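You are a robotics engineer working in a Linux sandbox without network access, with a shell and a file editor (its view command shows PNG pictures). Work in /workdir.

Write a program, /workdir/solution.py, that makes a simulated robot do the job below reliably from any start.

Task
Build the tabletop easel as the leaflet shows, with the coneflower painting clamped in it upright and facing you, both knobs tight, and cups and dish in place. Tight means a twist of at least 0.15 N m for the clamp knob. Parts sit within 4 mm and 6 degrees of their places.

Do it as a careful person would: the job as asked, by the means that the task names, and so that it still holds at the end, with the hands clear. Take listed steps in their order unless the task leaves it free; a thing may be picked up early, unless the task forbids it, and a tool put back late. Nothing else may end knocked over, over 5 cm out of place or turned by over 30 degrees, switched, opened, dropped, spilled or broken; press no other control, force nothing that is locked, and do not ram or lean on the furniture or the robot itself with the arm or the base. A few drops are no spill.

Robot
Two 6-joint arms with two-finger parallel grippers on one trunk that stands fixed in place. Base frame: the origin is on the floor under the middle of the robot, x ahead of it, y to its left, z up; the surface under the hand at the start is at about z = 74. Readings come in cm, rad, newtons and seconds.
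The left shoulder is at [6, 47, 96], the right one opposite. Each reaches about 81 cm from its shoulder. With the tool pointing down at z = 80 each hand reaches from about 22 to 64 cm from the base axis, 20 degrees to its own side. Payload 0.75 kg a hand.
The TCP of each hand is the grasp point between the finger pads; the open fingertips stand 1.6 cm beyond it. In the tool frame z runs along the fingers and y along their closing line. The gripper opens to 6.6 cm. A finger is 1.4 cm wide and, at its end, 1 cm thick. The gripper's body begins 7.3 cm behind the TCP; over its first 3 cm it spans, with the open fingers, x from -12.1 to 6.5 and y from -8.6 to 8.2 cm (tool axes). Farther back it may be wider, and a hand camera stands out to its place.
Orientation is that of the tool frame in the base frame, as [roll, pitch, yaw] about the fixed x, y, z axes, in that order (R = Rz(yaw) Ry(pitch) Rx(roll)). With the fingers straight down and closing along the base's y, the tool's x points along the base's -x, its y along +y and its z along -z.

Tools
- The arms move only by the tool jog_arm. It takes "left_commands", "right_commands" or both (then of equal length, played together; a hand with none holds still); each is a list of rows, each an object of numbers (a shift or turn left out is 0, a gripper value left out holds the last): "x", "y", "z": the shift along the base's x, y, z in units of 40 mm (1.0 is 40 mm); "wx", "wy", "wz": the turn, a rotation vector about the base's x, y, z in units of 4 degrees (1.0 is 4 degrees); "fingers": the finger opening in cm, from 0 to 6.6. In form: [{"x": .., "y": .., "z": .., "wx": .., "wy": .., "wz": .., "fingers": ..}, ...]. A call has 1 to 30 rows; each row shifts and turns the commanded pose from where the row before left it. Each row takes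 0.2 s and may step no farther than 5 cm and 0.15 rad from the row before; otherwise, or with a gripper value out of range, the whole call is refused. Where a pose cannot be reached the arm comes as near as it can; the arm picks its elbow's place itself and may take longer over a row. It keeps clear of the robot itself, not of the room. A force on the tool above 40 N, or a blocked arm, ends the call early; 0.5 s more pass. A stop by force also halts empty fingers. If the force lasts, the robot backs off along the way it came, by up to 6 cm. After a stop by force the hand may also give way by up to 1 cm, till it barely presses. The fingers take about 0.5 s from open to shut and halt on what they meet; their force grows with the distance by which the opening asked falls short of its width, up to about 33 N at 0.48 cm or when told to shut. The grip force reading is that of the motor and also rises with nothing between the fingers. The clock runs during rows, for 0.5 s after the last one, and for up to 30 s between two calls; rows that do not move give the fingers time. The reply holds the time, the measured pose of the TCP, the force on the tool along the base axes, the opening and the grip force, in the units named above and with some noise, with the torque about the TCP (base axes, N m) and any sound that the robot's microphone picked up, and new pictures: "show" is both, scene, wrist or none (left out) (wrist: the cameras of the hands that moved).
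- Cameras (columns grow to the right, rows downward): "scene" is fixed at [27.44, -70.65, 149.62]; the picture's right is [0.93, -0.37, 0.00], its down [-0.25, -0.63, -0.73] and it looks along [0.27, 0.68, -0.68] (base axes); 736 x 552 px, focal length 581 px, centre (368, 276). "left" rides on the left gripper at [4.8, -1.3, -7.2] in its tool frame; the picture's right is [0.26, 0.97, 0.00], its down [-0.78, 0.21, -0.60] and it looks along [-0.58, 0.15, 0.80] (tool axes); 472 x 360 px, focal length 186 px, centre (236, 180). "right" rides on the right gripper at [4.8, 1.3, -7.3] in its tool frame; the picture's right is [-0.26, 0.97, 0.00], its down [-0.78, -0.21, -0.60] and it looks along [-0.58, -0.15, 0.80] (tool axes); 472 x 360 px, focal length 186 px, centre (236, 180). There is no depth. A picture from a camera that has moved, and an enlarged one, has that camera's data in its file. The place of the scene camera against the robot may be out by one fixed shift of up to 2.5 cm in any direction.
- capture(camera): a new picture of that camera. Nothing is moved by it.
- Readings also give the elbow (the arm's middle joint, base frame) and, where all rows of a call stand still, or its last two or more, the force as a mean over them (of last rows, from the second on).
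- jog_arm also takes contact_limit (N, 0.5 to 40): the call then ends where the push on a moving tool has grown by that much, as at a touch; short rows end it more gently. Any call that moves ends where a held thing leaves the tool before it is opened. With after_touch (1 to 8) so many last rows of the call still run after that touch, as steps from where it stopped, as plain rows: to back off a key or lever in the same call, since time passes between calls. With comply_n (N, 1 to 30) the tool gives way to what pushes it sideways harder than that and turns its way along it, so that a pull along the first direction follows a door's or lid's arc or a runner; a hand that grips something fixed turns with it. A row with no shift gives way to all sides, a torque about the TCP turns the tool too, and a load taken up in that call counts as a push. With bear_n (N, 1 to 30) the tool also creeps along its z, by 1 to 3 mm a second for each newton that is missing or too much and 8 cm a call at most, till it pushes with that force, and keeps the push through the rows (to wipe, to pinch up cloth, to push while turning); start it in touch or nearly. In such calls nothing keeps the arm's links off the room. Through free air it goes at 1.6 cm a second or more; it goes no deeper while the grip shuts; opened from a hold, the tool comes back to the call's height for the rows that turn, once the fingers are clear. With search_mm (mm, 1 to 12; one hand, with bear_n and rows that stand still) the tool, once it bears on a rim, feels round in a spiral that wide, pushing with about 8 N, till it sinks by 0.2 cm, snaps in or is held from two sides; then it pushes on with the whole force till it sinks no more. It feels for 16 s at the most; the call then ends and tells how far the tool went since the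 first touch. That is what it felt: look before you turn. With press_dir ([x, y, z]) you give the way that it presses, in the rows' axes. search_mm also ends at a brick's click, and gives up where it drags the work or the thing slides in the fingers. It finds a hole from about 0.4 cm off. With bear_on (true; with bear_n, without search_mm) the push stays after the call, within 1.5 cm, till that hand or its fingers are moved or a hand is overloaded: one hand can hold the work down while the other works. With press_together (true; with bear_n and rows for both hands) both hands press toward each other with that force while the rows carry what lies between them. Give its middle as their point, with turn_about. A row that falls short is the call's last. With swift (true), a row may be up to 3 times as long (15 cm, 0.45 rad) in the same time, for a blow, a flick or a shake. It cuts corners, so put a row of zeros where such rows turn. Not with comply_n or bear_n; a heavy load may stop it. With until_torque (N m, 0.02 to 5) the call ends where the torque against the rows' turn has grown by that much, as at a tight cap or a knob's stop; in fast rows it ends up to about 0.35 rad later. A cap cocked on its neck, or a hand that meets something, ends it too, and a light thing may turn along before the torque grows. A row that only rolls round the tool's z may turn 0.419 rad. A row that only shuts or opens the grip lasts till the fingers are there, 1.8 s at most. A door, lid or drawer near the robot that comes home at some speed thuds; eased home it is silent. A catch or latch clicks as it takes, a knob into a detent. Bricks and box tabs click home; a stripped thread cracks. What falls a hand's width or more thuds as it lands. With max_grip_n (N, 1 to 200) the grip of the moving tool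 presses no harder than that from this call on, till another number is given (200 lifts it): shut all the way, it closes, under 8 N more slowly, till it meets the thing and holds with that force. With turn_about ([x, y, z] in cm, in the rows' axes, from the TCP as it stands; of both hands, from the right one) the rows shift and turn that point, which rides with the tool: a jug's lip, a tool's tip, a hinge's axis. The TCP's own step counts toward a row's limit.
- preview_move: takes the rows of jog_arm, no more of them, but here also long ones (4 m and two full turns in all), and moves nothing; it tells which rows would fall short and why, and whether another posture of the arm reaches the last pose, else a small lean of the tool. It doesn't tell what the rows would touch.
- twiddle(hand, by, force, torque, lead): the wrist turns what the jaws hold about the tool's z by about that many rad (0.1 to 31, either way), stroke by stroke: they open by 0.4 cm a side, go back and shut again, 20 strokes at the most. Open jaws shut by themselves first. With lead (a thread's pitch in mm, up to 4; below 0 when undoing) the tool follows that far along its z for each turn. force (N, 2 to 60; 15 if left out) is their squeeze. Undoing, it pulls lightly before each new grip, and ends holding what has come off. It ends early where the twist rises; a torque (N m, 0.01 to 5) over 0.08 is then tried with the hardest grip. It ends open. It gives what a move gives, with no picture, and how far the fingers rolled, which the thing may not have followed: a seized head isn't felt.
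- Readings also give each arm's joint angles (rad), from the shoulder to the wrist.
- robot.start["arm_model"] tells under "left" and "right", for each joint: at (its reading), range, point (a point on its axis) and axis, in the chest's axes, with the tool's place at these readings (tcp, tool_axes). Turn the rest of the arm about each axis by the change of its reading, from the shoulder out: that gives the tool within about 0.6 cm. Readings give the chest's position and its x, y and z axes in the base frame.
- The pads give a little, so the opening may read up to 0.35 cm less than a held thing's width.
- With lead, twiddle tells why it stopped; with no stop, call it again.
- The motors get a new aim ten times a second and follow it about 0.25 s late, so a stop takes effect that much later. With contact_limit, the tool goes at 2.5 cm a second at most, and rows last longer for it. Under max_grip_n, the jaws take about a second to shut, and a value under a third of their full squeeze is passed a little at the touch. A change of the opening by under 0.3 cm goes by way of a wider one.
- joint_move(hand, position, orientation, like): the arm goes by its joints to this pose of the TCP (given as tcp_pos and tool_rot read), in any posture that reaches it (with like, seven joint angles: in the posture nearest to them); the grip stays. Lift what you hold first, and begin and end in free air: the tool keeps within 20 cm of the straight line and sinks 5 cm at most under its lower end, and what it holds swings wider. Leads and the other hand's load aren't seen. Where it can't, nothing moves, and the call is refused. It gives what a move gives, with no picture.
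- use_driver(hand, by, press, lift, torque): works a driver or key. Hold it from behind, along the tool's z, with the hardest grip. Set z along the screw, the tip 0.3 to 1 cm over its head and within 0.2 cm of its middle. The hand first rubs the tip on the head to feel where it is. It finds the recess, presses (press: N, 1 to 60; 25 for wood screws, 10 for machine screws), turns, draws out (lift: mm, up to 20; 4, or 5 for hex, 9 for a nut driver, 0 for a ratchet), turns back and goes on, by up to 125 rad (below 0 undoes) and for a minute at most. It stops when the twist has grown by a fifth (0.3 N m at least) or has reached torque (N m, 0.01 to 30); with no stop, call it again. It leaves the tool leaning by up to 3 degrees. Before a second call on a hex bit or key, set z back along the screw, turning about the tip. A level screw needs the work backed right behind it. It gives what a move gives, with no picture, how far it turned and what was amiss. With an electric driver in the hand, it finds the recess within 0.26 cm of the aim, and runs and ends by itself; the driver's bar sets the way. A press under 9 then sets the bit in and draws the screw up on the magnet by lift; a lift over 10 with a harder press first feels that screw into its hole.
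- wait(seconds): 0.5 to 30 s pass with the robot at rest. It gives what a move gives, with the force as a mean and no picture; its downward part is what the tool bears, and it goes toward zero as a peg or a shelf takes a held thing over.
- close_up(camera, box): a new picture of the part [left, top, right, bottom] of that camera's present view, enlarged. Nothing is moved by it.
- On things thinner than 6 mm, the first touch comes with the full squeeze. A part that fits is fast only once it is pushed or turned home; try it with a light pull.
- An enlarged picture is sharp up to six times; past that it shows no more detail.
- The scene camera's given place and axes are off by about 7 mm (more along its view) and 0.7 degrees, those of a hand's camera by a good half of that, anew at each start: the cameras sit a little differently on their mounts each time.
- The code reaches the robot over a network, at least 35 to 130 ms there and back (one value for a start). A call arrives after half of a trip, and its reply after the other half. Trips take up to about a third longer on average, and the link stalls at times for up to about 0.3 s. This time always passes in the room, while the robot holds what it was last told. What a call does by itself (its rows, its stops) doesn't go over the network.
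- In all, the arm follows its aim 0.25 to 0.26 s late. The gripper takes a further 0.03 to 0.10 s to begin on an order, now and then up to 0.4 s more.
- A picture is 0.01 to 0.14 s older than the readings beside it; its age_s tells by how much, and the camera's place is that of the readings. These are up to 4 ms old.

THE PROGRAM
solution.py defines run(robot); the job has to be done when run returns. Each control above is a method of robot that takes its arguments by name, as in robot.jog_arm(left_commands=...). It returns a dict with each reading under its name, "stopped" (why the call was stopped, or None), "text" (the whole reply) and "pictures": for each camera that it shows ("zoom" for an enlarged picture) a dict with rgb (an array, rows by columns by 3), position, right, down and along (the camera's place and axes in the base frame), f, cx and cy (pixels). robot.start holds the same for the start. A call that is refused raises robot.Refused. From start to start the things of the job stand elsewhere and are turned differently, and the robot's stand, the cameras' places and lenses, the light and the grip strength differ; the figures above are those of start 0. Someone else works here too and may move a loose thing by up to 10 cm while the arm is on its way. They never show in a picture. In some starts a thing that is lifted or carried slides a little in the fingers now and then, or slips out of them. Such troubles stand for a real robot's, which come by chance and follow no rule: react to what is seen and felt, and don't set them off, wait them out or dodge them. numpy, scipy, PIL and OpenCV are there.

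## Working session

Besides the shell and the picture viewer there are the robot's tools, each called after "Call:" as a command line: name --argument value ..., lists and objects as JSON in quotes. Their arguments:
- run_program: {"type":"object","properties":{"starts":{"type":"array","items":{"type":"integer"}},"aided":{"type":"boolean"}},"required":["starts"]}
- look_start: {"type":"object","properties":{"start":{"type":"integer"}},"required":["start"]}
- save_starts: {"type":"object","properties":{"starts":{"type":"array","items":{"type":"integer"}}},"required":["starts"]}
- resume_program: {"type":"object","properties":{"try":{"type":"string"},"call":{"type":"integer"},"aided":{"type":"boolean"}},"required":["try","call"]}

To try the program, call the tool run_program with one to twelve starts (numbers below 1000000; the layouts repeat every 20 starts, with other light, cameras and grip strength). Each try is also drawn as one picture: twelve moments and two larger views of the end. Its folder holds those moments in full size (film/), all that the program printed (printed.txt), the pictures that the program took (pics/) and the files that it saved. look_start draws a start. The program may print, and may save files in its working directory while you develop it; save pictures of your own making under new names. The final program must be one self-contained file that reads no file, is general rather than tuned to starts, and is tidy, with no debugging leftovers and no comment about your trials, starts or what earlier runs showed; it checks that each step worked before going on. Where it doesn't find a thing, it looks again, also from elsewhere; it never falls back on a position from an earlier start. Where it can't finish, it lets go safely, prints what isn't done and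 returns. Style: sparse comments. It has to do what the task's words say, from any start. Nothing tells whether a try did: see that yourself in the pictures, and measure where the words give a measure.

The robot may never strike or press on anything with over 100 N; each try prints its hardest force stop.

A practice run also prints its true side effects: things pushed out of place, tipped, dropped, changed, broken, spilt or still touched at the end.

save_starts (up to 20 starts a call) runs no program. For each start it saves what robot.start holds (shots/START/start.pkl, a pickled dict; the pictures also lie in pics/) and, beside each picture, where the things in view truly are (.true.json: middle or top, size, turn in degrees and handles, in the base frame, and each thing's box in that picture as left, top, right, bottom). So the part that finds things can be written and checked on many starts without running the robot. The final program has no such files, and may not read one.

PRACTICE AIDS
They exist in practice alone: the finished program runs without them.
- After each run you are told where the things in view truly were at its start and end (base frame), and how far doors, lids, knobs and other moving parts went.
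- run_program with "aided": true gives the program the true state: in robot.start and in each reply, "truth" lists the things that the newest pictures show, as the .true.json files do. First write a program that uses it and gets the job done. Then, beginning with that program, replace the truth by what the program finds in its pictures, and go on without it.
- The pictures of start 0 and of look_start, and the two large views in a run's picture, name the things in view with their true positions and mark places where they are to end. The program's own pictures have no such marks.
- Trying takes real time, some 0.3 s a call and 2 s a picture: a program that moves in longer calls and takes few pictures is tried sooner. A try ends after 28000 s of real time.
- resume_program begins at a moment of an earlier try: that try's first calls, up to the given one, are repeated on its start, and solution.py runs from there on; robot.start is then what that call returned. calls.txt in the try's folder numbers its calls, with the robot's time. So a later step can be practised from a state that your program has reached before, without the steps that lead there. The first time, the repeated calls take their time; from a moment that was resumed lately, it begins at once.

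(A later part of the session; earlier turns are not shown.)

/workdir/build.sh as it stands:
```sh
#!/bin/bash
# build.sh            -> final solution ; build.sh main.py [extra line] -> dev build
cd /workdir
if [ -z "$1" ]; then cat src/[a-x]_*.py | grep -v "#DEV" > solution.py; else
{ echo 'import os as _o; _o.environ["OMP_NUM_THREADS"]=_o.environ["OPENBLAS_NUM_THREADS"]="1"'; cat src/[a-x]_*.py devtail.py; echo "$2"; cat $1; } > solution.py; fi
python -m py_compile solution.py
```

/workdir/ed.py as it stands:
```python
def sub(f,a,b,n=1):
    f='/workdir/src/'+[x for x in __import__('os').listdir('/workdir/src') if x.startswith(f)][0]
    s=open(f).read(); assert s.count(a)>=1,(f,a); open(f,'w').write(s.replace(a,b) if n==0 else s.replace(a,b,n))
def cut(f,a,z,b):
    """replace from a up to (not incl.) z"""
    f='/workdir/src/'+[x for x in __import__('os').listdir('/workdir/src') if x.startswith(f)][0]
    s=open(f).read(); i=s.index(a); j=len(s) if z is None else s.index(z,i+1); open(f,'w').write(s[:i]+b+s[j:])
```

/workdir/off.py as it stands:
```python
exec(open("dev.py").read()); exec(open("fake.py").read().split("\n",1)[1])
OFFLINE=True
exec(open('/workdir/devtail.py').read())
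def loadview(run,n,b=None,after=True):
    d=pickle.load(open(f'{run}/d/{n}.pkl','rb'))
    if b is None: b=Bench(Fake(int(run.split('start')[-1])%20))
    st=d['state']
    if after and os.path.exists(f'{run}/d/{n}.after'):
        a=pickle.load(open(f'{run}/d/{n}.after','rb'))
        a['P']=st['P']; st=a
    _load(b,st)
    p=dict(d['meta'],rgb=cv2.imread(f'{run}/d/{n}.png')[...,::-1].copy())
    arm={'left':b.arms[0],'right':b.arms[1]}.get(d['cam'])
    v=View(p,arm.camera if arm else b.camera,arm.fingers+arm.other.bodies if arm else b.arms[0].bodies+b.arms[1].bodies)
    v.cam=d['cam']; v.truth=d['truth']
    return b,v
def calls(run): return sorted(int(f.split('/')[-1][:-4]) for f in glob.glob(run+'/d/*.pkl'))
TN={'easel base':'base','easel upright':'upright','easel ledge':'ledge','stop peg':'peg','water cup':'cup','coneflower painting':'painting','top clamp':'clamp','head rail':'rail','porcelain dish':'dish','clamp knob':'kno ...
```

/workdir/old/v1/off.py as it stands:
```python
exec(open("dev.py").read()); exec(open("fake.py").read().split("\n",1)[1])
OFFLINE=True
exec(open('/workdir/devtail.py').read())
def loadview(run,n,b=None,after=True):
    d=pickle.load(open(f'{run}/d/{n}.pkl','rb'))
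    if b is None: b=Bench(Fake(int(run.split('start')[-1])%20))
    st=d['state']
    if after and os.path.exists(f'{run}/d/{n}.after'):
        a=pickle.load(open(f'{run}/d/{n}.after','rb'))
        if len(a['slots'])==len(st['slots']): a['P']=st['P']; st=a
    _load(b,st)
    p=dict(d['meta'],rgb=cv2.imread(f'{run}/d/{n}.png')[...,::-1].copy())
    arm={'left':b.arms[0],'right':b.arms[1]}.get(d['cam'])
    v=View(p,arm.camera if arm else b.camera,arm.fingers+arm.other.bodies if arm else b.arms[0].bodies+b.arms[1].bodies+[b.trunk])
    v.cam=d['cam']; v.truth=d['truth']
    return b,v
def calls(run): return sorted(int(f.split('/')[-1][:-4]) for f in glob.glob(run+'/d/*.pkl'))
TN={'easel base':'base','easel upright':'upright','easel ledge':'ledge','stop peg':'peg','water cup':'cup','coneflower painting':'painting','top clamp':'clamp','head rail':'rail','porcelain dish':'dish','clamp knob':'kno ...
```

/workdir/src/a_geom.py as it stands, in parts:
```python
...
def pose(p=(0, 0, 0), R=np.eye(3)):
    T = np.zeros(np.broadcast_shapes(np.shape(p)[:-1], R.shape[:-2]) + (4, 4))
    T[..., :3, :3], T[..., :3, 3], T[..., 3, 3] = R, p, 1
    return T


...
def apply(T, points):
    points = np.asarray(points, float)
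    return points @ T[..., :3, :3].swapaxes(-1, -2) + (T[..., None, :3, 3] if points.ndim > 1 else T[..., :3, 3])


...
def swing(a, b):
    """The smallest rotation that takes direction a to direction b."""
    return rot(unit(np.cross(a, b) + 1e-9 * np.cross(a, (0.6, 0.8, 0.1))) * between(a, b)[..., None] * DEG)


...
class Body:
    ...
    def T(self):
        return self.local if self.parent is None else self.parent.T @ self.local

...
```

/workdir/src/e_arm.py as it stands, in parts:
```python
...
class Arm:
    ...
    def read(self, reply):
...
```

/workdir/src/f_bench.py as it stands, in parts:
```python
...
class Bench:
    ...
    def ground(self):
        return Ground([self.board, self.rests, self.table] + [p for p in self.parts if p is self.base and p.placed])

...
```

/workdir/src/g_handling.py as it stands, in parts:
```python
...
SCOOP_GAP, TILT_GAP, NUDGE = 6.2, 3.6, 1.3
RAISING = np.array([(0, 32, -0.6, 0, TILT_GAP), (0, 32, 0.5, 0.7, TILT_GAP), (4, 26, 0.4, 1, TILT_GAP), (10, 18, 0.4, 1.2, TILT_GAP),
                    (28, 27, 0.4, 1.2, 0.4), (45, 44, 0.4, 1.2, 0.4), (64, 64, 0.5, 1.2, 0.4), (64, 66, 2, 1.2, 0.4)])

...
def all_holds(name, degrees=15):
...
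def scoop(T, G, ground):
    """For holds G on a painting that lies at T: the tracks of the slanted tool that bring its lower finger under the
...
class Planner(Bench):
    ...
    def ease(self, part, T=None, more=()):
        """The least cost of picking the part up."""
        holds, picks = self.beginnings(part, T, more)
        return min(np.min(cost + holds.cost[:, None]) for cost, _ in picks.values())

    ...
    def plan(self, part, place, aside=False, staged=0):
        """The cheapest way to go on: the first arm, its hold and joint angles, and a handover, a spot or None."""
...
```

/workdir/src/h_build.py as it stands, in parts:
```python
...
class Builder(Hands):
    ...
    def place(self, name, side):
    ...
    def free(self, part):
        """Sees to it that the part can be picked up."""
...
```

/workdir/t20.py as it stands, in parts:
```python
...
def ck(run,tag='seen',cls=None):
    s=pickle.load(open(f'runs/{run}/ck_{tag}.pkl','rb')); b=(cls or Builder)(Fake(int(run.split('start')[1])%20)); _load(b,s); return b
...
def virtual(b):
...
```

```bash
cd /workdir; cat > t39.py <<'EOF'
exec(open("t20.py").read().split("if __name__")[0])
for run in sys.argv[1:]:
    b=ck(run); virtual(b); p=b.kit[3]; t=time.time(); print(run,apply(inv(b.board.T),p.centre),end=' ')
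    try:
        b.free(p); arm,G,w,q,then=b.plan(p,b.place('painting',0))
        print(' ease %.1f'%b.ease(p),apply(inv(b.board.T),p.centre),arm.name,'dir',(p.T@G)[:3,2],'L',np.abs(G[1:3,2])@(16,11),scoop(p.T,G[None],b.ground())[1:],'%.0fs'%(time.time()-t))
    except Mishap as e: print(' FAIL',e,'%.0fs'%(time.time()-t))
EOF
ls runs | tr '\n' ' '; (timeout 500 python t39.py 028_start1 028_start8 028_start14 028_start19 029_start41 029_start59 $(ls runs | grep "02[45]_start\(17\|18\|37\|38\)$") > v/t39.txt 2>&1 &) ; timeout 550 python mock.py 028_start1 > v/mock.txt 2>&1; tail -22 v/mock.txt; cat v/t39.txt
```

```text
001_start0 003_start17 004_start0 005_start0 005_start1 005_start13 005_start18 006_start1 006_start14 006_start17 007_start0 007_start10 008_start0 009_start0 010_start0 011_start0 011_start1 011_start10 011_start13 011_start14 011_start17 011_start8 012_start0 012_start11 012_start13 012_start16 012_start18 012_start2 012_start3 013_start3 014_start3 015_start3 016_start3 017_start3 018_start15 018_start16 018_start2 018_start3 018_start5 019_start12 019_start6 020_start16 021_start16 022_start10 022_start14 022_start16 022_start2 022_start3 024_start1 024_start14 024_start17 024_start18 024_start19 024_start21 024_start28 024_start34 024_start37 024_start8 025_start1 025_start14 025_start17 025_start18 025_start19 025_start21 025_start28 025_start38 025_start39 025_start8 028_start1 028_start11 028_start13 028_start14 028_start19 028_start39 028_start4 028_start7 028_start8 028_start9 029_start40 029_start41 029_start42 029_start43 029_start49 029_start50 029_start52 029_start55 029_start56 029_start59 166 459|    EASEL 0.90 [-5.63 -0.3 ] 0.1
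166 459|    CHECK upright 0.90 [-0.    0.01 -0.1   0.    0.    0.02]
166 459|    CHECK upright 0.90 [-0.01 -0.   -0.1  -0.01  0.01  0.01]
166 459|    CHECK peg 0.90 [-0.    0.   -0.1   0.01  0.01 -0.01]
166 459|    CHECK peg 0.90 [-0.01 -0.01 -0.1  -0.02  0.02 -0.  ]
166 459|    CHECK ledge 0.90 [-0.01  0.   -0.11  0.01  0.01 -0.01]
170 471|    EASEL 0.90 [-5.63 -0.3 ] 0.1
170 471| STEP painting 0
171 475| MISHAP the painting can be neither gripped nor pushed
174 480|    EASEL 0.90 [-5.63 -0.3 ] 0.1
174 480| STEP painting 0
175 485| MISHAP the painting can be neither gripped nor pushed
Traceback (most recent call last):
  File "/workdir/mock.py", line 60, in <module>
    b=mock(run); t=time.time(); print(b.build());
                                      ~~~~~~~^^
  File "/workdir/src/h_build.py", line 461, in build
    self.persist(self.next_step)
    ~~~~~~~~~~~~^^^^^^^^^^^^^^^^
  File "/workdir/src/h_build.py", line 440, in persist
    raise Stuck(reason)
Stuck: the painting can be neither gripped nor pushed
028_start1 [10.56 29.    0.43]  FAIL no push for painting 24s
028_start8 [ 2.5  44.07 -0.08] [push painting 20 [ 2. -1.]][push painting 18 [ 1. -0.]][push painting 15 [-1. -2.]][push painting 11 [-0. -1.]] ease 6.4 [ 4.99 39.16  0.2 ] left dir [-0.31 -0.95 -0.  ] L 15.999999999983999 (array([3.6]), array([1.7])) 19s
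028_start14 [ 5.13 43.18  0.08] [push painting 15 [ 0. -3.]][push painting 12 [ 0. -3.]] ease 5.5 [ 5.57 38.    0.2 ] left dir [ 0.08 -1.    0.  ] L 15.999999999983999 (array([3.6]), array([1.7])) 15s
028_start19 [ 2.42 46.95 -0.47]  FAIL no push for painting 21s
029_start41 [10.67 29.26  0.19]  FAIL no push for painting 25s
029_start59 [ 2.3  46.89 -0.22]  FAIL no push for painting 20s
024_start17 [-0.53 42.84  0.32] [push painting 11 [ 2. -2.]] ease 6.1 [ 1.43 41.13  0.2 ] left dir [ 0.75 -0.66  0.  ] L 15.99999999999819 (array([3.6]), array([1.7])) 4s
024_start18 [ 4.72 45.97 -0.06] [push painting 12 [-0. -3.]][push painting 11 [-0. -3.]][push painting 9 [-0. -3.]] ease 5.5 [ 3.77 38.23  0.2 ] left dir [-0.12 -0.99  0.  ] L 15.99999999999819 (array([3.6]), array([1.7])) 26s
024_start37 [-0.52 42.84  0.28] [push painting 11 [ 2. -2.]] ease 6.2 [ 1.44 41.13  0.2 ] left dir [ 0.75 -0.66  0.  ] L 15.99999999999819 (array([3.6]), array([1.7])) 4s
025_start17 [-0.51 42.86  0.27] [push painting 13 [ 2. -2.]] ease 6.2 [ 1.45 41.15  0.2 ] left dir [ 0.75 -0.66  0.  ] L 15.99999999999819 (array([3.6]), array([1.7])) 6s
025_start18 [ 4.72 45.98 -0.06] [push painting 12 [-0. -3.]][push painting 11 [-0. -3.]][push painting 9 [-0. -3.]] ease 5.5 [ 3.78 38.24  0.2 ] left dir [-0.12 -0.99  0.  ] L 15.99999999999819 (array([3.6]), array([1.7])) 29s
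025_start38 [ 4.65 45.94  0.09] [push painting 12 [-0. -3.]][push painting 11 [-0. -3.]][push painting 9 [-0. -3.]] ease 5.6 [ 3.72 38.2   0.2 ] left dir [-0.12 -0.99  0.  ] L 15.99999999999819 (array([3.6]), array([1.7])) 35s
```

```bash
cd /workdir; cat > t40.py <<'EOF'
exec(open("t20.py").read().split("if __name__")[0])
for run in sys.argv[1:]:
    b=ck(run); virtual(b); p=b.kit[3]; T0=p.T; G=all_holds('painting').G[:,0]; g=b.ground()
    R=swing(T0[:3,0]*np.sign(T0[2,0]),Z)@T0[:3,:3]; c=apply(inv(b.board.T),p.centre)
    print(run,c,'board',b.board.T[:2,3],'long axis',R[:,1])
    for tilt,slant,s2 in ((10,18,26),(12,20,28),(14,22,28),(16,24,30),(16,28,30),(20,30,32)):
        RAISING[3,:2]=tilt,slant; RAISING[2,1]=s2; out=[]
        for x,y in ((c[0],38),(c[0],39.5),(c[0],41),(11.5,30),(12.5,30),(14,30),(11.5,38)):
            T=pose(apply(b.board.T,(x,y,.2))-R@p.shape.centre,R)
            out.append('%d/%.1f'%((scoop(T,G,g)[2]>0).sum(),b.ease(p,T)))
        print('  ',tilt,slant,*out)
EOF
python t40.py 028_start1 029_start41 028_start19 029_start59
```

```text
028_start1 [10.56 29.    0.43] board [47.   0.3] long axis [ 0.95  0.3  -0.  ]
   10 18 4/inf 24/inf 24/inf 8/inf 12/inf 12/inf 12/inf
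   12 20 4/inf 24/5.4 24/5.4 8/inf 12/inf 12/inf 12/inf
   14 22 4/inf 24/5.3 24/5.3 8/inf 12/inf 12/inf 12/inf
   16 24 4/inf 24/5.3 24/5.3 8/inf 12/inf 12/inf 12/inf
   16 28 4/inf 24/5.3 24/5.3 8/inf 12/inf 12/inf 12/inf
   20 30 4/inf 24/5.3 24/5.3 8/inf 12/inf 12/inf 12/inf
029_start41 [10.67 29.26  0.19] board [51.9 -4.6] long axis [ 0.95  0.3  -0.  ]
   10 18 4/inf 24/inf 24/inf 8/inf 12/inf 12/inf 12/inf
   12 20 4/inf 24/5.4 24/5.4 8/inf 12/inf 12/inf 12/inf
   14 22 4/inf 24/5.3 24/5.3 8/inf 12/inf 12/inf 12/inf
   16 24 4/inf 24/5.3 24/5.3 8/inf 12/inf 12/inf 12/inf
   16 28 4/inf 24/5.3 24/5.3 8/inf 12/inf 12/inf 12/inf
   20 30 4/inf 24/5.3 24/5.3 8/inf 12/inf 12/inf 12/inf
028_start19 [ 2.42 46.95 -0.47] board [47.   8.7] long axis [-1.   -0.05  0.  ]
   10 18 0/inf 12/inf 16/inf 12/inf 12/inf 12/inf 12/inf
   12 20 0/inf 12/5.1 16/5.1 12/inf 12/inf 12/inf 12/inf
   14 22 0/inf 12/5.1 16/5.1 12/inf 12/inf 12/inf 12/inf
   16 24 0/inf 12/5.1 16/5.1 12/inf 12/inf 12/inf 12/inf
   16 28 0/inf 12/5.1 16/5.1 12/inf 12/inf 12/inf 12/inf
   20 30 0/inf 12/5.1 16/5.1 12/inf 12/inf 12/inf 12/inf
029_start59 [ 2.3  46.89 -0.22] board [44.9  8.7] long axis [-1.   -0.05  0.  ]
   10 18 0/inf 12/inf 16/inf 12/inf 12/inf 12/inf 12/inf
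   12 20 0/inf 12/5.0 16/5.0 12/inf 12/inf 12/inf 12/inf
   14 22 0/inf 12/5.0 16/5.0 12/inf 12/inf 12/inf 12/inf
   16 24 0/inf 12/4.9 16/4.9 12/inf 12/inf 12/inf 12/inf
   16 28 0/inf 12/4.9 16/4.9 12/inf 12/inf 12/inf 12/inf
   20 30 0/inf 12/4.9 16/4.9 12/inf 12/inf 12/inf 12/inf
```

```bash
cd /workdir; cat > t22.py <<'EOF'
from ed import *
sub('g',"(4, 26, 0.4, 1, TILT_GAP), (10, 18, 0.4, 1.2, TILT_GAP),","(5, 27, 0.4, 1, TILT_GAP), (14, 22, 0.4, 1.2, TILT_GAP),")
sub('g',"(28, 27, 0.4, 1.2, 0.4)","(28, 28, 0.4, 1.2, 0.4)")
EOF
python t22.py; (timeout 300 python t39.py 028_start1 028_start19 029_start41 029_start59 > v/t39.txt 2>&1 &) ; timeout 550 python mock.py 028_start1 > v/mock.txt 2>&1; tail -8 v/mock.txt; grep -c MISHAP v/mock.txt; cat v/t39.txt; ./build.sh exp10.py "PAINT_=(1,8,14,17,18,19); LIMIT_=800; MISH_=12; WALL_=1500"
```

```text
464 1284|    EASEL 0.90 [-5.63 -0.3 ] 0.1
464 1284|     trace peg 0.00 80 0.90 -0.00
464 1284|     trace peg 0.57 80 0.90 0.57
464 1284|     trace peg 1.13 80 0.90 1.13
464 1284|     trace peg 1.70 80 0.90 1.70
464 1284|    REVIEW peg [ 0.  0. -0. -0. -0. -0.]
peg True
cpu 216.96044206619263 sim 1290.0000000001226
0
028_start1 [10.56 29.    0.43] [push painting 25 [-1.  2.]][push painting 21 [-1.  2.]][push painting 17 [-1.  2.]][push painting 13 [-1.  2.]] ease 5.3 [ 7.4 38.9  0.2] left dir [ 0.3  -0.95 -0.  ] L 11.000000000027509 (array([3.6]), array([1.7])) 53s
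028_start19 [ 2.42 46.95 -0.47] [push painting 18 [1. 0.]][push painting 14 [ 0. -3.]][push painting 12 [3. 0.]][push painting 10 [ 0. -3.]][push painting 8 [ 0. -1.]] ease 5.2 [ 6.62 40.64  0.2 ] left dir [ 0.05 -1.    0.  ] L 11.000000000055278 (array([3.6]), array([1.7])) 44s
029_start41 [10.67 29.26  0.19] [push painting 25 [-1.  2.]][push painting 21 [-1.  2.]][push painting 17 [-1.  2.]][push painting 13 [-1.  2.]] ease 5.3 [ 7.55 39.18  0.2 ] left dir [ 0.3  -0.95  0.  ] L 11.000000000027509 (array([3.6]), array([1.7])) 48s
029_start59 [ 2.3  46.89 -0.22] [push painting 14 [ 0. -3.]][push painting 12 [3. 0.]][push painting 11 [1. 0.]][push painting 9 [ 0. -3.]][push painting 8 [ 0. -1.]] ease 5.0 [ 6.53 40.6   0.2 ] left dir [ 0.05 -1.    0.  ] L 11.000000000055278 (array([3.6]), array([1.7])) 45s
```

Call:
run_program --starts '[61,81,79,99,119,68,94,117,118,77]' --aided false

```text
start 61: the program ran to its end; ended at 337 s after 174 calls; force stops 0; side effects: te painting is still touched; picture: runs/030_start61/film.png
truly, at the start (base frame, cm): easel base middle [44.5, -6.6, 78.3], turned -91.0 degrees; easel upright middle [48.6, 13.2, 76.6], turned -91.0 degrees; stop peg middle [64.1, 9.8, 76.8], turned 42.0 degrees; water cup middle [67.1, 34.3, 76.9], turned -63.0 degrees; easel upright middle [48.6, 8.2, 76.6], turned -91.0 degrees; stop peg middle [70.6, -34.5, 75.7], turned -66.0 degrees; water cup middle [53.5, 39.3, 75.8], turned 31.0 degrees; easel ledge middle [34.6, -39.5, 76.2], turned 88.0 degrees; coneflower painting middle [61.1, 22.4, 75.3], turned -163.0 degrees; top clamp middle [53.0, -35.9, 75.9], turned -23.0 degrees; head rail middle [64.7, -31.8, 75.7], turned -85.0 degrees; porcelain dish middle [69.3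, -12.4, 75.5], turned 9.0 degrees; clamp knob middle [48.0, 17.5, 75.9], turned 148.0 degrees; clamp knob middle [58.7, -23.2, 75.9], turned 69.0 degrees; easel board middle [50.2, -6.7, 75.6], turned -91.0 degrees
truly, at the end (base frame, cm): easel base middle [44.5, -6.6, 78.3], turned -91.0 degrees; easel upright middle [48.6, 13.2, 76.6], turned -91.0 degrees; stop peg middle [64.1, 9.8, 76.8], turned 42.0 degrees; water cup middle [68.7, 35.3, 76.4], turned -79.0 degrees; easel upright middle [48.6, 8.2, 76.6], turned -91.0 degrees; stop peg middle [70.6, -34.5, 75.7], turned -66.0 degrees; water cup middle [53.5, 39.3, 75.8], turned 31.0 degrees; easel ledge middle [34.6, -39.5, 76.2], turned 88.0 degrees; coneflower painting middle [59.4, 26.6, 81.3], turned -168.0 degrees; top clamp middle [53.0, -35.9, 75.9], turned -23.0 degrees; head rail middle [64.7, -31.8, 75.7], turned -85.0 degrees; porcelain dish middle [69.3, -12.4, 75.5], turned 9.0 degrees; clamp knob middle [48.0, 17.5, 75.9], turned 148.0 degrees; clamp knob middle [58.7, -23.2, 75.9], turned 69.0 degrees; tabletop easel leaflet middle [86.2, 25.8, 87.3], turned -91.0 degrees; easel board middle [50.2, -6.7, 75.6], turned -91.0 degrees
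CAPPED

start 81: the program ran to its end; ended at 271 s after 134 calls; force stops 0; side effects: te painting is still touched; picture: runs/030_start81/film.png
truly, at the start (base frame, cm): easel base middle [44.5, -6.6, 78.3], turned -91.0 degrees; easel upright middle [48.6, 13.2, 76.6], turned -91.0 degrees; stop peg middle [64.1, 9.8, 76.8], turned 42.0 degrees; water cup middle [67.1, 34.3, 76.9], turned -63.0 degrees; easel upright middle [48.6, 8.2, 76.6], turned -91.0 degrees; stop peg middle [70.6, -34.5, 75.7], turned -66.0 degrees; water cup middle [53.5, 39.3, 75.8], turned 31.0 degrees; easel ledge middle [34.6, -39.5, 76.2], turned 88.0 degrees; coneflower painting middle [61.1, 22.4, 75.3], turned -163.0 degrees; top clamp middle [53.0, -35.9, 75.9], turned -23.0 degrees; head rail middle [64.7, -31.8, 75.7], turned -85.0 degrees; porcelain dish middle [69.3, -12.4, 75.5], turned 9.0 degrees; clamp knob middle [48.0, 17.5, 75.9], turned 148.0 degrees; clamp knob middle [58.7, -23.2, 75.9], turned 69.0 degrees; easel board middle [50.2, -6.7, 75.6], turned -91.0 degrees
truly, at the end (base frame, cm): easel base middle [44.5, -6.6, 78.3], turned -91.0 degrees; easel upright middle [48.6, 13.2, 76.6], turned -91.0 degrees; stop peg middle [64.1, 9.8, 76.8], turned 42.0 degrees; water cup middle [68.3, 34.5, 76.5], turned -61.0 degrees; easel upright middle [48.6, 8.2, 76.6], turned -91.0 degrees; stop peg middle [70.6, -34.5, 75.7], turned -66.0 degrees; water cup middle [53.5, 39.3, 75.8], turned 31.0 degrees; easel ledge middle [34.6, -39.5, 76.2], turned 88.0 degrees; coneflower painting middle [59.5, 27.2, 81.4], turned -168.0 degrees; top clamp middle [53.0, -35.9, 75.9], turned -23.0 degrees; head rail middle [64.7, -31.8, 75.7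], turned -85.0 degrees; porcelain dish middle [69.3, -12.4, 75.5], turned 9.0 degrees; clamp knob middle [48.0, 17.5, 75.9], turned 148.0 degrees; clamp knob middle [58.7, -23.2, 75.9], turned 69.0 degrees; tabletop easel leaflet middle [86.2, 25.8, 87.3], turned -91.0 degrees; easel board middle [50.2, -6.7, 75.6], turned -91.0 degrees
CAPPED

start 79: the program ran to its end; ended at 582 s after 261 calls; force stops 0; side effects: none; picture: runs/030_start79/film.png
truly, at the start (base frame, cm): easel base middle [39.8, 9.0, 78.3], turned -90.0 degrees; easel upright middle [43.7, 28.9, 76.6], turned -90.0 degrees; stop peg middle [62.4, -11.2, 75.7], turned 174.0 degrees; water cup middle [53.3, 14.5, 76.9], turned 84.0 degrees; easel upright middle [43.7, 23.9, 76.6], turned -90.0 degrees; water cup middle [64.0, 22.8, 76.3], turned 124.0 degrees; easel ledge middle [33.7, -15.0, 76.2], turned 112.0 degrees; coneflower painting middle [47.8, 55.8, 74.8], turned 3.0 degrees; top clamp middle [42.5, -14.5, 76.7], turned -90.0 degrees; head rail middle [49.5, -14.5, 75.7], turned -90.0 degrees; porcelain dish middle [65.9, -17.1, 75.5], turned -158.0 degrees; clamp knob middle [60.6, -4.8, 75.9], turned 78.0 degrees; clamp knob middle [66.3, -6.7, 74.8], turned -156.0 degrees; easel board middle [45.5, 9.0, 75.6], turned -90.0 degrees
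truly, at the end (base frame, cm): easel base middle [39.8, 9.0, 78.3], turned -90.0 degrees; easel upright middle [43.7, 28.9, 76.6], turned -90.0 degrees; stop peg middle [62.4, -11.2, 75.7], turned 174.0 degrees; water cup middle [53.3, 14.5, 76.9], turned 84.0 degrees; easel upright middle [43.7, 23.9, 76.6], turned -90.0 degrees; stop peg middle [46.3, 33.9, 76.8], turned 69.0 degrees; water cup middle [64.1, 22.8, 76.3], turned 124.0 degrees; easel ledge middle [33.7, -15.0, 76.2], turned 112.0 degrees; coneflower painting middle [49.8, 56.7, 74.2], turned 0.0 degrees; top clamp middle [42.5, -14.5, 76.7], turned -90.0 degrees; head rail middle [49.5, -14.5, 75.7], turned -90.0 degrees; porcelain dish middle [65.9, -17.1, 75.5], turned -157.0 degrees; clamp knob middle [60.6, -4.8, 75.9], turned 78.0 degrees; clamp knob middle [66.3, -6.7, 74.8], turned -156.0 degrees

start 99: the program ran to its end; ended at 541 s after 170 calls; force stops 0; side effects: none; picture: runs/030_start99/film.png
truly, at the start (base frame, cm): easel base middle [39.8, 9.0, 78.3], turned -90.0 degrees; easel upright middle [43.7, 28.9, 76.6], turned -90.0 degrees; stop peg middle [62.4, -11.2, 75.7], turned 174.0 degrees; water cup middle [53.3, 14.5, 76.9], turned 84.0 degrees; easel upright middle [43.7, 23.9, 76.6], turned -90.0 degrees; stop peg middle [46.3, 33.9, 76.8], turned 69.0 degrees; water cup middle [64.0, 22.8, 76.3], turned 124.0 degrees; easel ledge middle [33.7, -15.0, 76.2], turned 112.0 degrees; coneflower painting middle [47.8, 55.8, 74.8], turned 3.0 degrees; top clamp middle [42.5, -14.5, 76.7], turned -90.0 degrees; head rail middle [49.5, -14.5, 75.7], turned -90.0 degrees; porcelain dish middle [65.9, -17.1, 75.5], turned -158.0 degrees; clamp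 knob middle [60.6, -4.8, 75.9], turned 78.0 degrees; clamp knob middle [66.3, -6.7, 74.8], turned -156.0 degrees; easel board middle [45.5, 9.0, 75.6], turned -90.0 degrees
truly, at the end (base frame, cm): easel base middle [39.8, 9.0, 78.3], turned -90.0 degrees; easel upright middle [43.7, 28.9, 76.6], turned -90.0 degrees; stop peg middle [62.4, -11.2, 75.7], turned 174.0 degrees; water cup middle [53.3, 14.5, 76.9], turned 84.0 degrees; easel upright middle [43.7, 23.9, 76.6], turned -90.0 degrees; stop peg middle [46.3, 33.9, 76.8], turned 69.0 degrees; water cup middle [64.0, 22.8, 76.3], turned 124.0 degrees; easel ledge middle [33.7, -15.0, 76.2], turned 112.0 degrees; coneflower painting middle [47.8, 55.8, 74.8], turned 3.0 degrees; top clamp middle [42.5, -14.5, 76.7], turned -90.0 degrees; head rail middle [49.5, -14.5, 75.7], turned -90.0 degrees; porcelain dish middle [65.9, -17.1, 75.5], turned -158.0 degrees; clamp knob middle [60.6, -4.8, 75.9], turned 78.0 degrees; clamp knob middle [66.3, -6.7, 74.8], turned -156.0 degrees

start 119: the program ran to its end; ended at 287 s after 160 calls; force stops 0; side effects: te painting is still touched; picture: runs/030_start119/film.png
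truly, at the start (base frame, cm): easel base middle [39.8, 9.0, 78.3], turned -90.0 degrees; easel upright middle [43.7, 28.9, 76.6], turned -90.0 degrees; stop peg middle [62.4, -11.2, 75.7], turned 174.0 degrees; water cup middle [53.3, 14.5, 76.9], turned 84.0 degrees; easel upright middle [43.7, 23.9, 76.6], turned -90.0 degrees; stop peg middle [46.3, 33.9, 76.8], turned 69.0 degrees; water cup middle [64.0, 22.8, 76.3], turned 124.0 degrees; easel ledge middle [33.7, -15.0, 76.2], turned 112.0 degrees; coneflower painting middle [47.8, 55.8, 74.8], turned 3.0 degrees; top clamp middle [42.5, -14.5, 76.7], turned -90.0 degrees; head rail middle [49.5, -14.5, 75.7], turned -90.0 degrees; porcelain dish middle [65.9, -17.1, 75.5], turned -158.0 degrees; clamp knob middle [60.6, -4.8, 75.9], turned 78.0 degrees; clamp knob middle [66.3, -6.7, 74.8], turned -156.0 degrees; easel board middle [45.5, 9.0, 75.6], turned -90.0 degrees
truly, at the end (base frame, cm): easel base middle [39.9, 9.0, 78.3], turned -90.0 degrees; easel upright middle [43.7, 28.9, 76.6], turned -90.0 degrees; stop peg middle [62.4, -11.2, 75.7], turned 174.0 degrees; water cup middle [53.3, 14.5, 76.9], turned 84.0 degrees; easel upright middle [43.7, 23.9, 76.6], turned -90.0 degrees; stop peg middle [46.3, 33.9, 76.8], turned 69.0 degrees; water cup middle [64.1, 22.8, 76.3], turned 124.0 degrees; easel ledge middle [33.7, -15.0, 76.2], turned 112.0 degrees; coneflower painting middle [52.4, 44.3, 82.7], turned 3.0 degrees; top clamp middle [42.5, -14.5, 76.7], turned -90.0 degrees; head rail middle [49.5, -14.5, 75.7], turned -90.0 degrees; porcelain dish middle [65.9, -17.0, 75.4], turned -157.0 degrees; clamp knob middle [60.6, -4.8, 75.9], turned 78.0 degrees; clamp knob middle [66.3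, -6.7, 74.8], turned -156.0 degrees; tabletop easel leaflet middle [79.0, 45.4, 87.3], turned -90.0 degrees; easel board middle [45.5, 9.0, 75.6], turned -90.0 degrees
CAPPED

start 68: the program ran to its end; ended at 801 s after 516 calls; force stops 1, the hardest at 45 N; side effects: te painting is still touched; picture: runs/030_start68/film.png
truly, at the start (base frame, cm): easel base middle [39.8, -1.0, 78.3], turned -90.0 degrees; easel upright middle [43.7, 18.9, 76.6], turned -90.0 degrees; stop peg middle [43.6, -14.2, 76.8], turned 72.0 degrees; water cup middle [59.2, 42.2, 76.5], turned 174.0 degrees; easel upright middle [43.7, 13.9, 76.6], turned -90.0 degrees; stop peg middle [61.9, 13.5, 76.8], turned -48.0 degrees; water cup middle [34.4, 39.1, 76.9], turned 29.0 degrees; easel ledge middle [34.3, -31.2, 76.2], turned -80.0 degrees; coneflower painting middle [47.9, 42.9, 75.1], turned 72.0 degrees; top clamp middle [51.8, -32.5, 75.9], turned 74.0 degrees; head rail middle [72.0, -23.5, 74.6], turned -146.0 degrees; porcelain dish middle [35.4, -16.9, 76.0], turned 49.0 degrees; clamp knob middle [54.7, -2.4, 75.9], turned 160.0 degrees; clamp knob middle [63.5, -4.7, 74.8], turned 117.0 degrees; easel board middle [45.5, -1.0, 75.6], turned -90.0 degrees
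truly, at the end (base frame, cm): easel base middle [39.9, -1.0, 78.3], turned -90.0 degrees; easel upright middle [43.7, 18.9, 76.6], turned -90.0 degrees; stop peg middle [43.6, -14.2, 76.8], turned 72.0 degrees; water cup middle [60.1, 42.5, 76.4], turned 178.0 degrees; easel upright middle [43.7, 13.9, 76.6], turned -90.0 degrees; stop peg middle [61.9, 13.5, 76.8], turned -48.0 degrees; water cup middle [34.4, 39.1, 76.9], turned 29.0 degrees; easel ledge middle [34.3, -31.2, 76.2], turned -80.0 degrees; coneflower painting middle [51.6, 30.9, 82.2], turned 92.0 degrees; top clamp middle [51.8, -32.5, 75.9], turned 74.0 degrees; head rail middle [72.0, -23.5, 74.6], turned -146.0 degrees; porcelain dish middle [35.4, -16.9, 76.0], turned 49.0 degrees; clamp knob middle [54.7, -2.4, 75.9], turned 160.0 degrees; clamp knob middle [63.5, -4.7, 74.8], turned 117.0 degrees; tabletop easel leaflet middle [74.7, 32.5, 87.3], turned -90.0 degrees; easel board middle [45.5, -1.0, 75.6], turned -90.0 degrees
CAPPED

start 94: the program ran to its end; ended at 201 s after 101 calls; force stops 0; side effects: te painting is still touched; picture: runs/030_start94/film.png
truly, at the start (base frame, cm): easel base middle [39.9, -1.0, 78.3], turned -90.0 degrees; easel upright middle [43.7, 18.9, 76.6], turned -90.0 degrees; stop peg middle [65.2, 27.8, 75.7], turned -175.0 degrees; water cup middle [63.3, 17.4, 76.5], turned 77.0 degrees; easel upright middle [43.7, 13.9, 76.6], turned -90.0 degrees; stop peg middle [64.0, -16.0, 75.7], turned 70.0 degrees; water cup middle [50.7, 29.3, 76.9], turned 79.0 degrees; easel ledge middle [32.2, -30.3, 76.2], turned 65.0 degrees; coneflower painting middle [50.6, 42.1, 75.2], turned 95.0 degrees; top clamp middle [42.5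, -24.5, 76.7], turned -90.0 degrees; head rail middle [65.8, -32.0, 74.6], turned 87.0 degrees; porcelain dish middle [67.4, -8.0, 74.9], turned 57.0 degrees; clamp knob middle [26.9, -0.1, 74.8], turned -157.0 degrees; clamp knob middle [64.2, 5.4, 75.2], turned -93.0 degrees; easel board middle [45.5, -1.0, 75.6], turned -90.0 degrees
truly, at the end (base frame, cm): easel base middle [39.9, -1.0, 78.3], turned -90.0 degrees; easel upright middle [43.7, 18.9, 76.6], turned -90.0 degrees; stop peg middle [65.2, 27.8, 75.7], turned -175.0 degrees; water cup middle [63.4, 17.4, 76.4], turned 77.0 degrees; easel upright middle [43.7, 13.9, 76.6], turned -90.0 degrees; stop peg middle [64.0, -16.0, 75.7], turned 70.0 degrees; water cup middle [50.9, 25.2, 76.9], turned 84.0 degrees; easel ledge middle [32.2, -30.3, 76.2], turned 65.0 degrees; coneflower painting middle [51.0, 31.3, 84.9], turned 95.0 degrees; top clamp middle [42.5, -24.5, 76.7], turned -90.0 degrees; head rail middle [65.8, -32.0, 74.6], turned 87.0 degrees; porcelain dish middle [67.4, -8.0, 74.9], turned 57.0 degrees; clamp knob middle [26.9, -0.1, 74.8], turned -157.0 degrees; clamp knob middle [64.2, 5.4, 75.2], turned -93.0 degrees; tabletop easel leaflet middle [78.4, 36.2, 87.3], turned -90.0 degrees; easel board middle [45.5, -1.0, 75.6], turned -90.0 degrees
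CAPPED

start 117: the program ran to its end; ended at 751 s after 522 calls; force stops 0; side effects: none; picture: runs/030_start117/film.png
truly, at the start (base frame, cm): easel base middle [38.9, 4.3, 78.3], turned -90.0 degrees; easel upright middle [42.6, 24.2, 76.6], turned -90.0 degrees; stop peg middle [59.5, -18.2, 76.8], turned 120.0 degrees; water cup middle [58.7, 39.7, 76.9], turned 84.0 degrees; easel upright middle [42.6, 19.2, 76.6], turned -90.0 degrees; stop peg middle [40.1, 31.1, 76.8], turned 158.0 degrees; water cup middle [60.1, 25.7, 76.9], turned 175.0 degrees; easel ledge middle [31.6, -19.3, 76.2], turned -90.0 degrees; coneflower painting middle [43.8, 47.1, 75.2], turned -41.0 degrees; top clamp middle [41.7, -19.2, 76.7], turned -90.0 degrees; head rail middle [51.4, -20.5, 75.7], turned -119.0 degrees; porcelain dish middle [64.8, -4.1, 75.5], turned -143.0 degrees; clamp knob middle [65.5, 32.8, 74.8], turned 176.0 degrees; clamp knob middle [54.2, -6.7, 75.9], turned 112.0 degrees; easel board middle [44.5, 4.3, 75.6], turned -90.0 degrees
truly, at the end (base frame, cm): easel base middle [38.9, 4.3, 78.3], turned -90.0 degrees; easel upright middle [42.6, 24.2, 76.6], turned -90.0 degrees; stop peg middle [59.5, -18.2, 76.8], turned 120.0 degrees; water cup middle [58.7, 39.7, 76.9], turned 84.0 degrees; easel upright middle [42.6, 19.2, 76.6], turned -90.0 degrees; stop peg middle [40.1, 31.1, 76.8], turned 158.0 degrees; water cup middle [60.1, 25.7, 76.9], turned 175.0 degrees; easel ledge middle [31.6, -19.3, 76.2], turned -90.0 degrees; coneflower painting middle [50.1, 41.6, 75.3], turned -91.0 degrees; top clamp middle [41.7, -19.2, 76.7], turned -90.0 degrees; head rail middle [51.4, -20.5, 75.7], turned -119.0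 degrees; porcelain dish middle [64.9, -4.1, 75.5], turned -143.0 degrees; clamp knob middle [65.5, 32.8, 74.8], turned 176.0 degrees; clamp knob middle [54.2, -6.7, 75.9], turned 112.0 degrees

start 118: the program ran to its end; ended at 803 s after 487 calls; force stops 1, the hardest at 40 N; side effects: none; picture: runs/030_start118/film.png
truly, at the start (base frame, cm): easel base middle [38.3, 8.2, 78.3], turned 10.0 degrees; easel upright middle [43.7, 28.9, 76.6], turned -90.0 degrees; stop peg middle [58.8, 24.3, 76.8], turned 141.0 degrees; water cup middle [59.7, 37.9, 76.9], turned -38.0 degrees; easel upright middle [43.7, 23.9, 76.6], turned -90.0 degrees; stop peg middle [61.4, -14.0, 76.8], turned 59.0 degrees; water cup middle [65.2, 13.2, 75.8], turned -167.0 degrees; easel ledge middle [32.4, -14.5, 76.2], turned -90.0 degrees; coneflower painting middle [50.2, 54.9, 75.0], turned -97.0 degrees; top clamp middle [39.6, -20.5, 75.9], turned 90.0 degrees; head rail middle [50.0, -17.8, 75.7], turned -101.0 degrees; porcelain dish middle [64.7, -5.0, 75.5], turned -127.0 degrees; clamp knob middle [55.0, 10.3, 75.9], turned 112.0 degrees; clamp knob middle [54.3, -3.3, 75.9], turned -30.0 degrees; easel board middle [45.5, 9.0, 75.6], turned -90.0 degrees
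truly, at the end (base frame, cm): easel base middle [38.3, 8.2, 78.3], turned 10.0 degrees; easel upright middle [43.7, 28.9, 76.6], turned -90.0 degrees; stop peg middle [58.8, 24.3, 76.8], turned 141.0 degrees; water cup middle [59.7, 37.9, 76.9], turned -38.0 degrees; easel upright middle [43.7, 23.9, 76.6], turned -90.0 degrees; stop peg middle [61.4, -14.0, 76.8], turned 59.0 degrees; water cup middle [65.2, 13.2, 75.8], turned -167.0 degrees; easel ledge middle [32.5, -14.5, 76.2], turned -90.0 degrees; coneflower painting middle [51.2, 46.9, 75.3], turned -91.0 degrees; top clamp middle [39.6, -20.5, 75.9], turned 90.0 degrees; head rail middle [50.0, -17.8, 75.7], turned -101.0 degrees; porcelain dish middle [64.8, -5.0, 75.5], turned -127.0 degrees; clamp knob middle [55.0, 10.3, 75.9], turned 112.0 degrees; clamp knob middle [54.3, -3.3, 75.9], turned -30.0 degrees; tabletop easel leaflet middle [76.5, 42.0, 87.3], turned -91.0 degrees
CAPPED

start 77: the program ran to its end; ended at 801 s after 512 calls; force stops 0; side effects: none; picture: runs/030_start77/film.png
truly, at the start (base frame, cm): easel base middle [38.9, 4.3, 78.3], turned -90.0 degrees; easel upright middle [42.6, 24.2, 76.6], turned -90.0 degrees; stop peg middle [59.5, -18.2, 76.8], turned 120.0 degrees; water cup middle [58.7, 39.7, 76.9], turned 84.0 degrees; easel upright middle [42.6, 19.2, 76.6], turned -90.0 degrees; stop peg middle [40.1, 31.1, 76.8], turned 158.0 degrees; water cup middle [60.1, 25.7, 76.9], turned 175.0 degrees; easel ledge middle [31.6, -19.3, 76.2], turned -90.0 degrees; coneflower painting middle [43.8, 47.1, 75.2], turned -41.0 degrees; top clamp middle [41.7, -19.2, 76.7], turned -90.0 degrees; head rail middle [51.4, -20.5, 75.7], turned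 -119.0 degrees; porcelain dish middle [64.8, -4.1, 75.5], turned -143.0 degrees; clamp knob middle [65.5, 32.8, 74.8], turned 176.0 degrees; clamp knob middle [54.2, -6.7, 75.9], turned 112.0 degrees; easel board middle [44.5, 4.3, 75.6], turned -90.0 degrees; tabletop easel leaflet middle [79.5, 33.3, 87.3], turned -92.0 degrees
truly, at the end (base frame, cm): easel base middle [38.9, 4.3, 78.3], turned -90.0 degrees; easel upright middle [42.6, 24.2, 76.6], turned -90.0 degrees; stop peg middle [59.5, -18.2, 76.8], turned 120.0 degrees; water cup middle [58.7, 39.7, 76.9], turned 84.0 degrees; easel upright middle [42.6, 19.2, 76.6], turned -90.0 degrees; stop peg middle [40.1, 31.1, 76.8], turned 158.0 degrees; water cup middle [60.1, 25.7, 76.9], turned 175.0 degrees; easel ledge middle [31.6, -19.3, 76.2], turned -90.0 degrees; coneflower painting middle [49.6, 42.8, 75.3], turned -90.0 degrees; top clamp middle [41.7, -19.2, 76.7], turned -90.0 degrees; head rail middle [51.4, -20.5, 75.7], turned -119.0 degrees; porcelain dish middle [64.9, -4.1, 75.5], turned -143.0 degrees; clamp knob middle [65.5, 32.8, 74.8], turned 176.0 degrees; clamp knob middle [54.2, -6.7, 75.9], turned 112.0 degrees; tabletop easel leaflet middle [79.5, 33.3, 87.3], turned -92.0 degrees
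CAPPED
```

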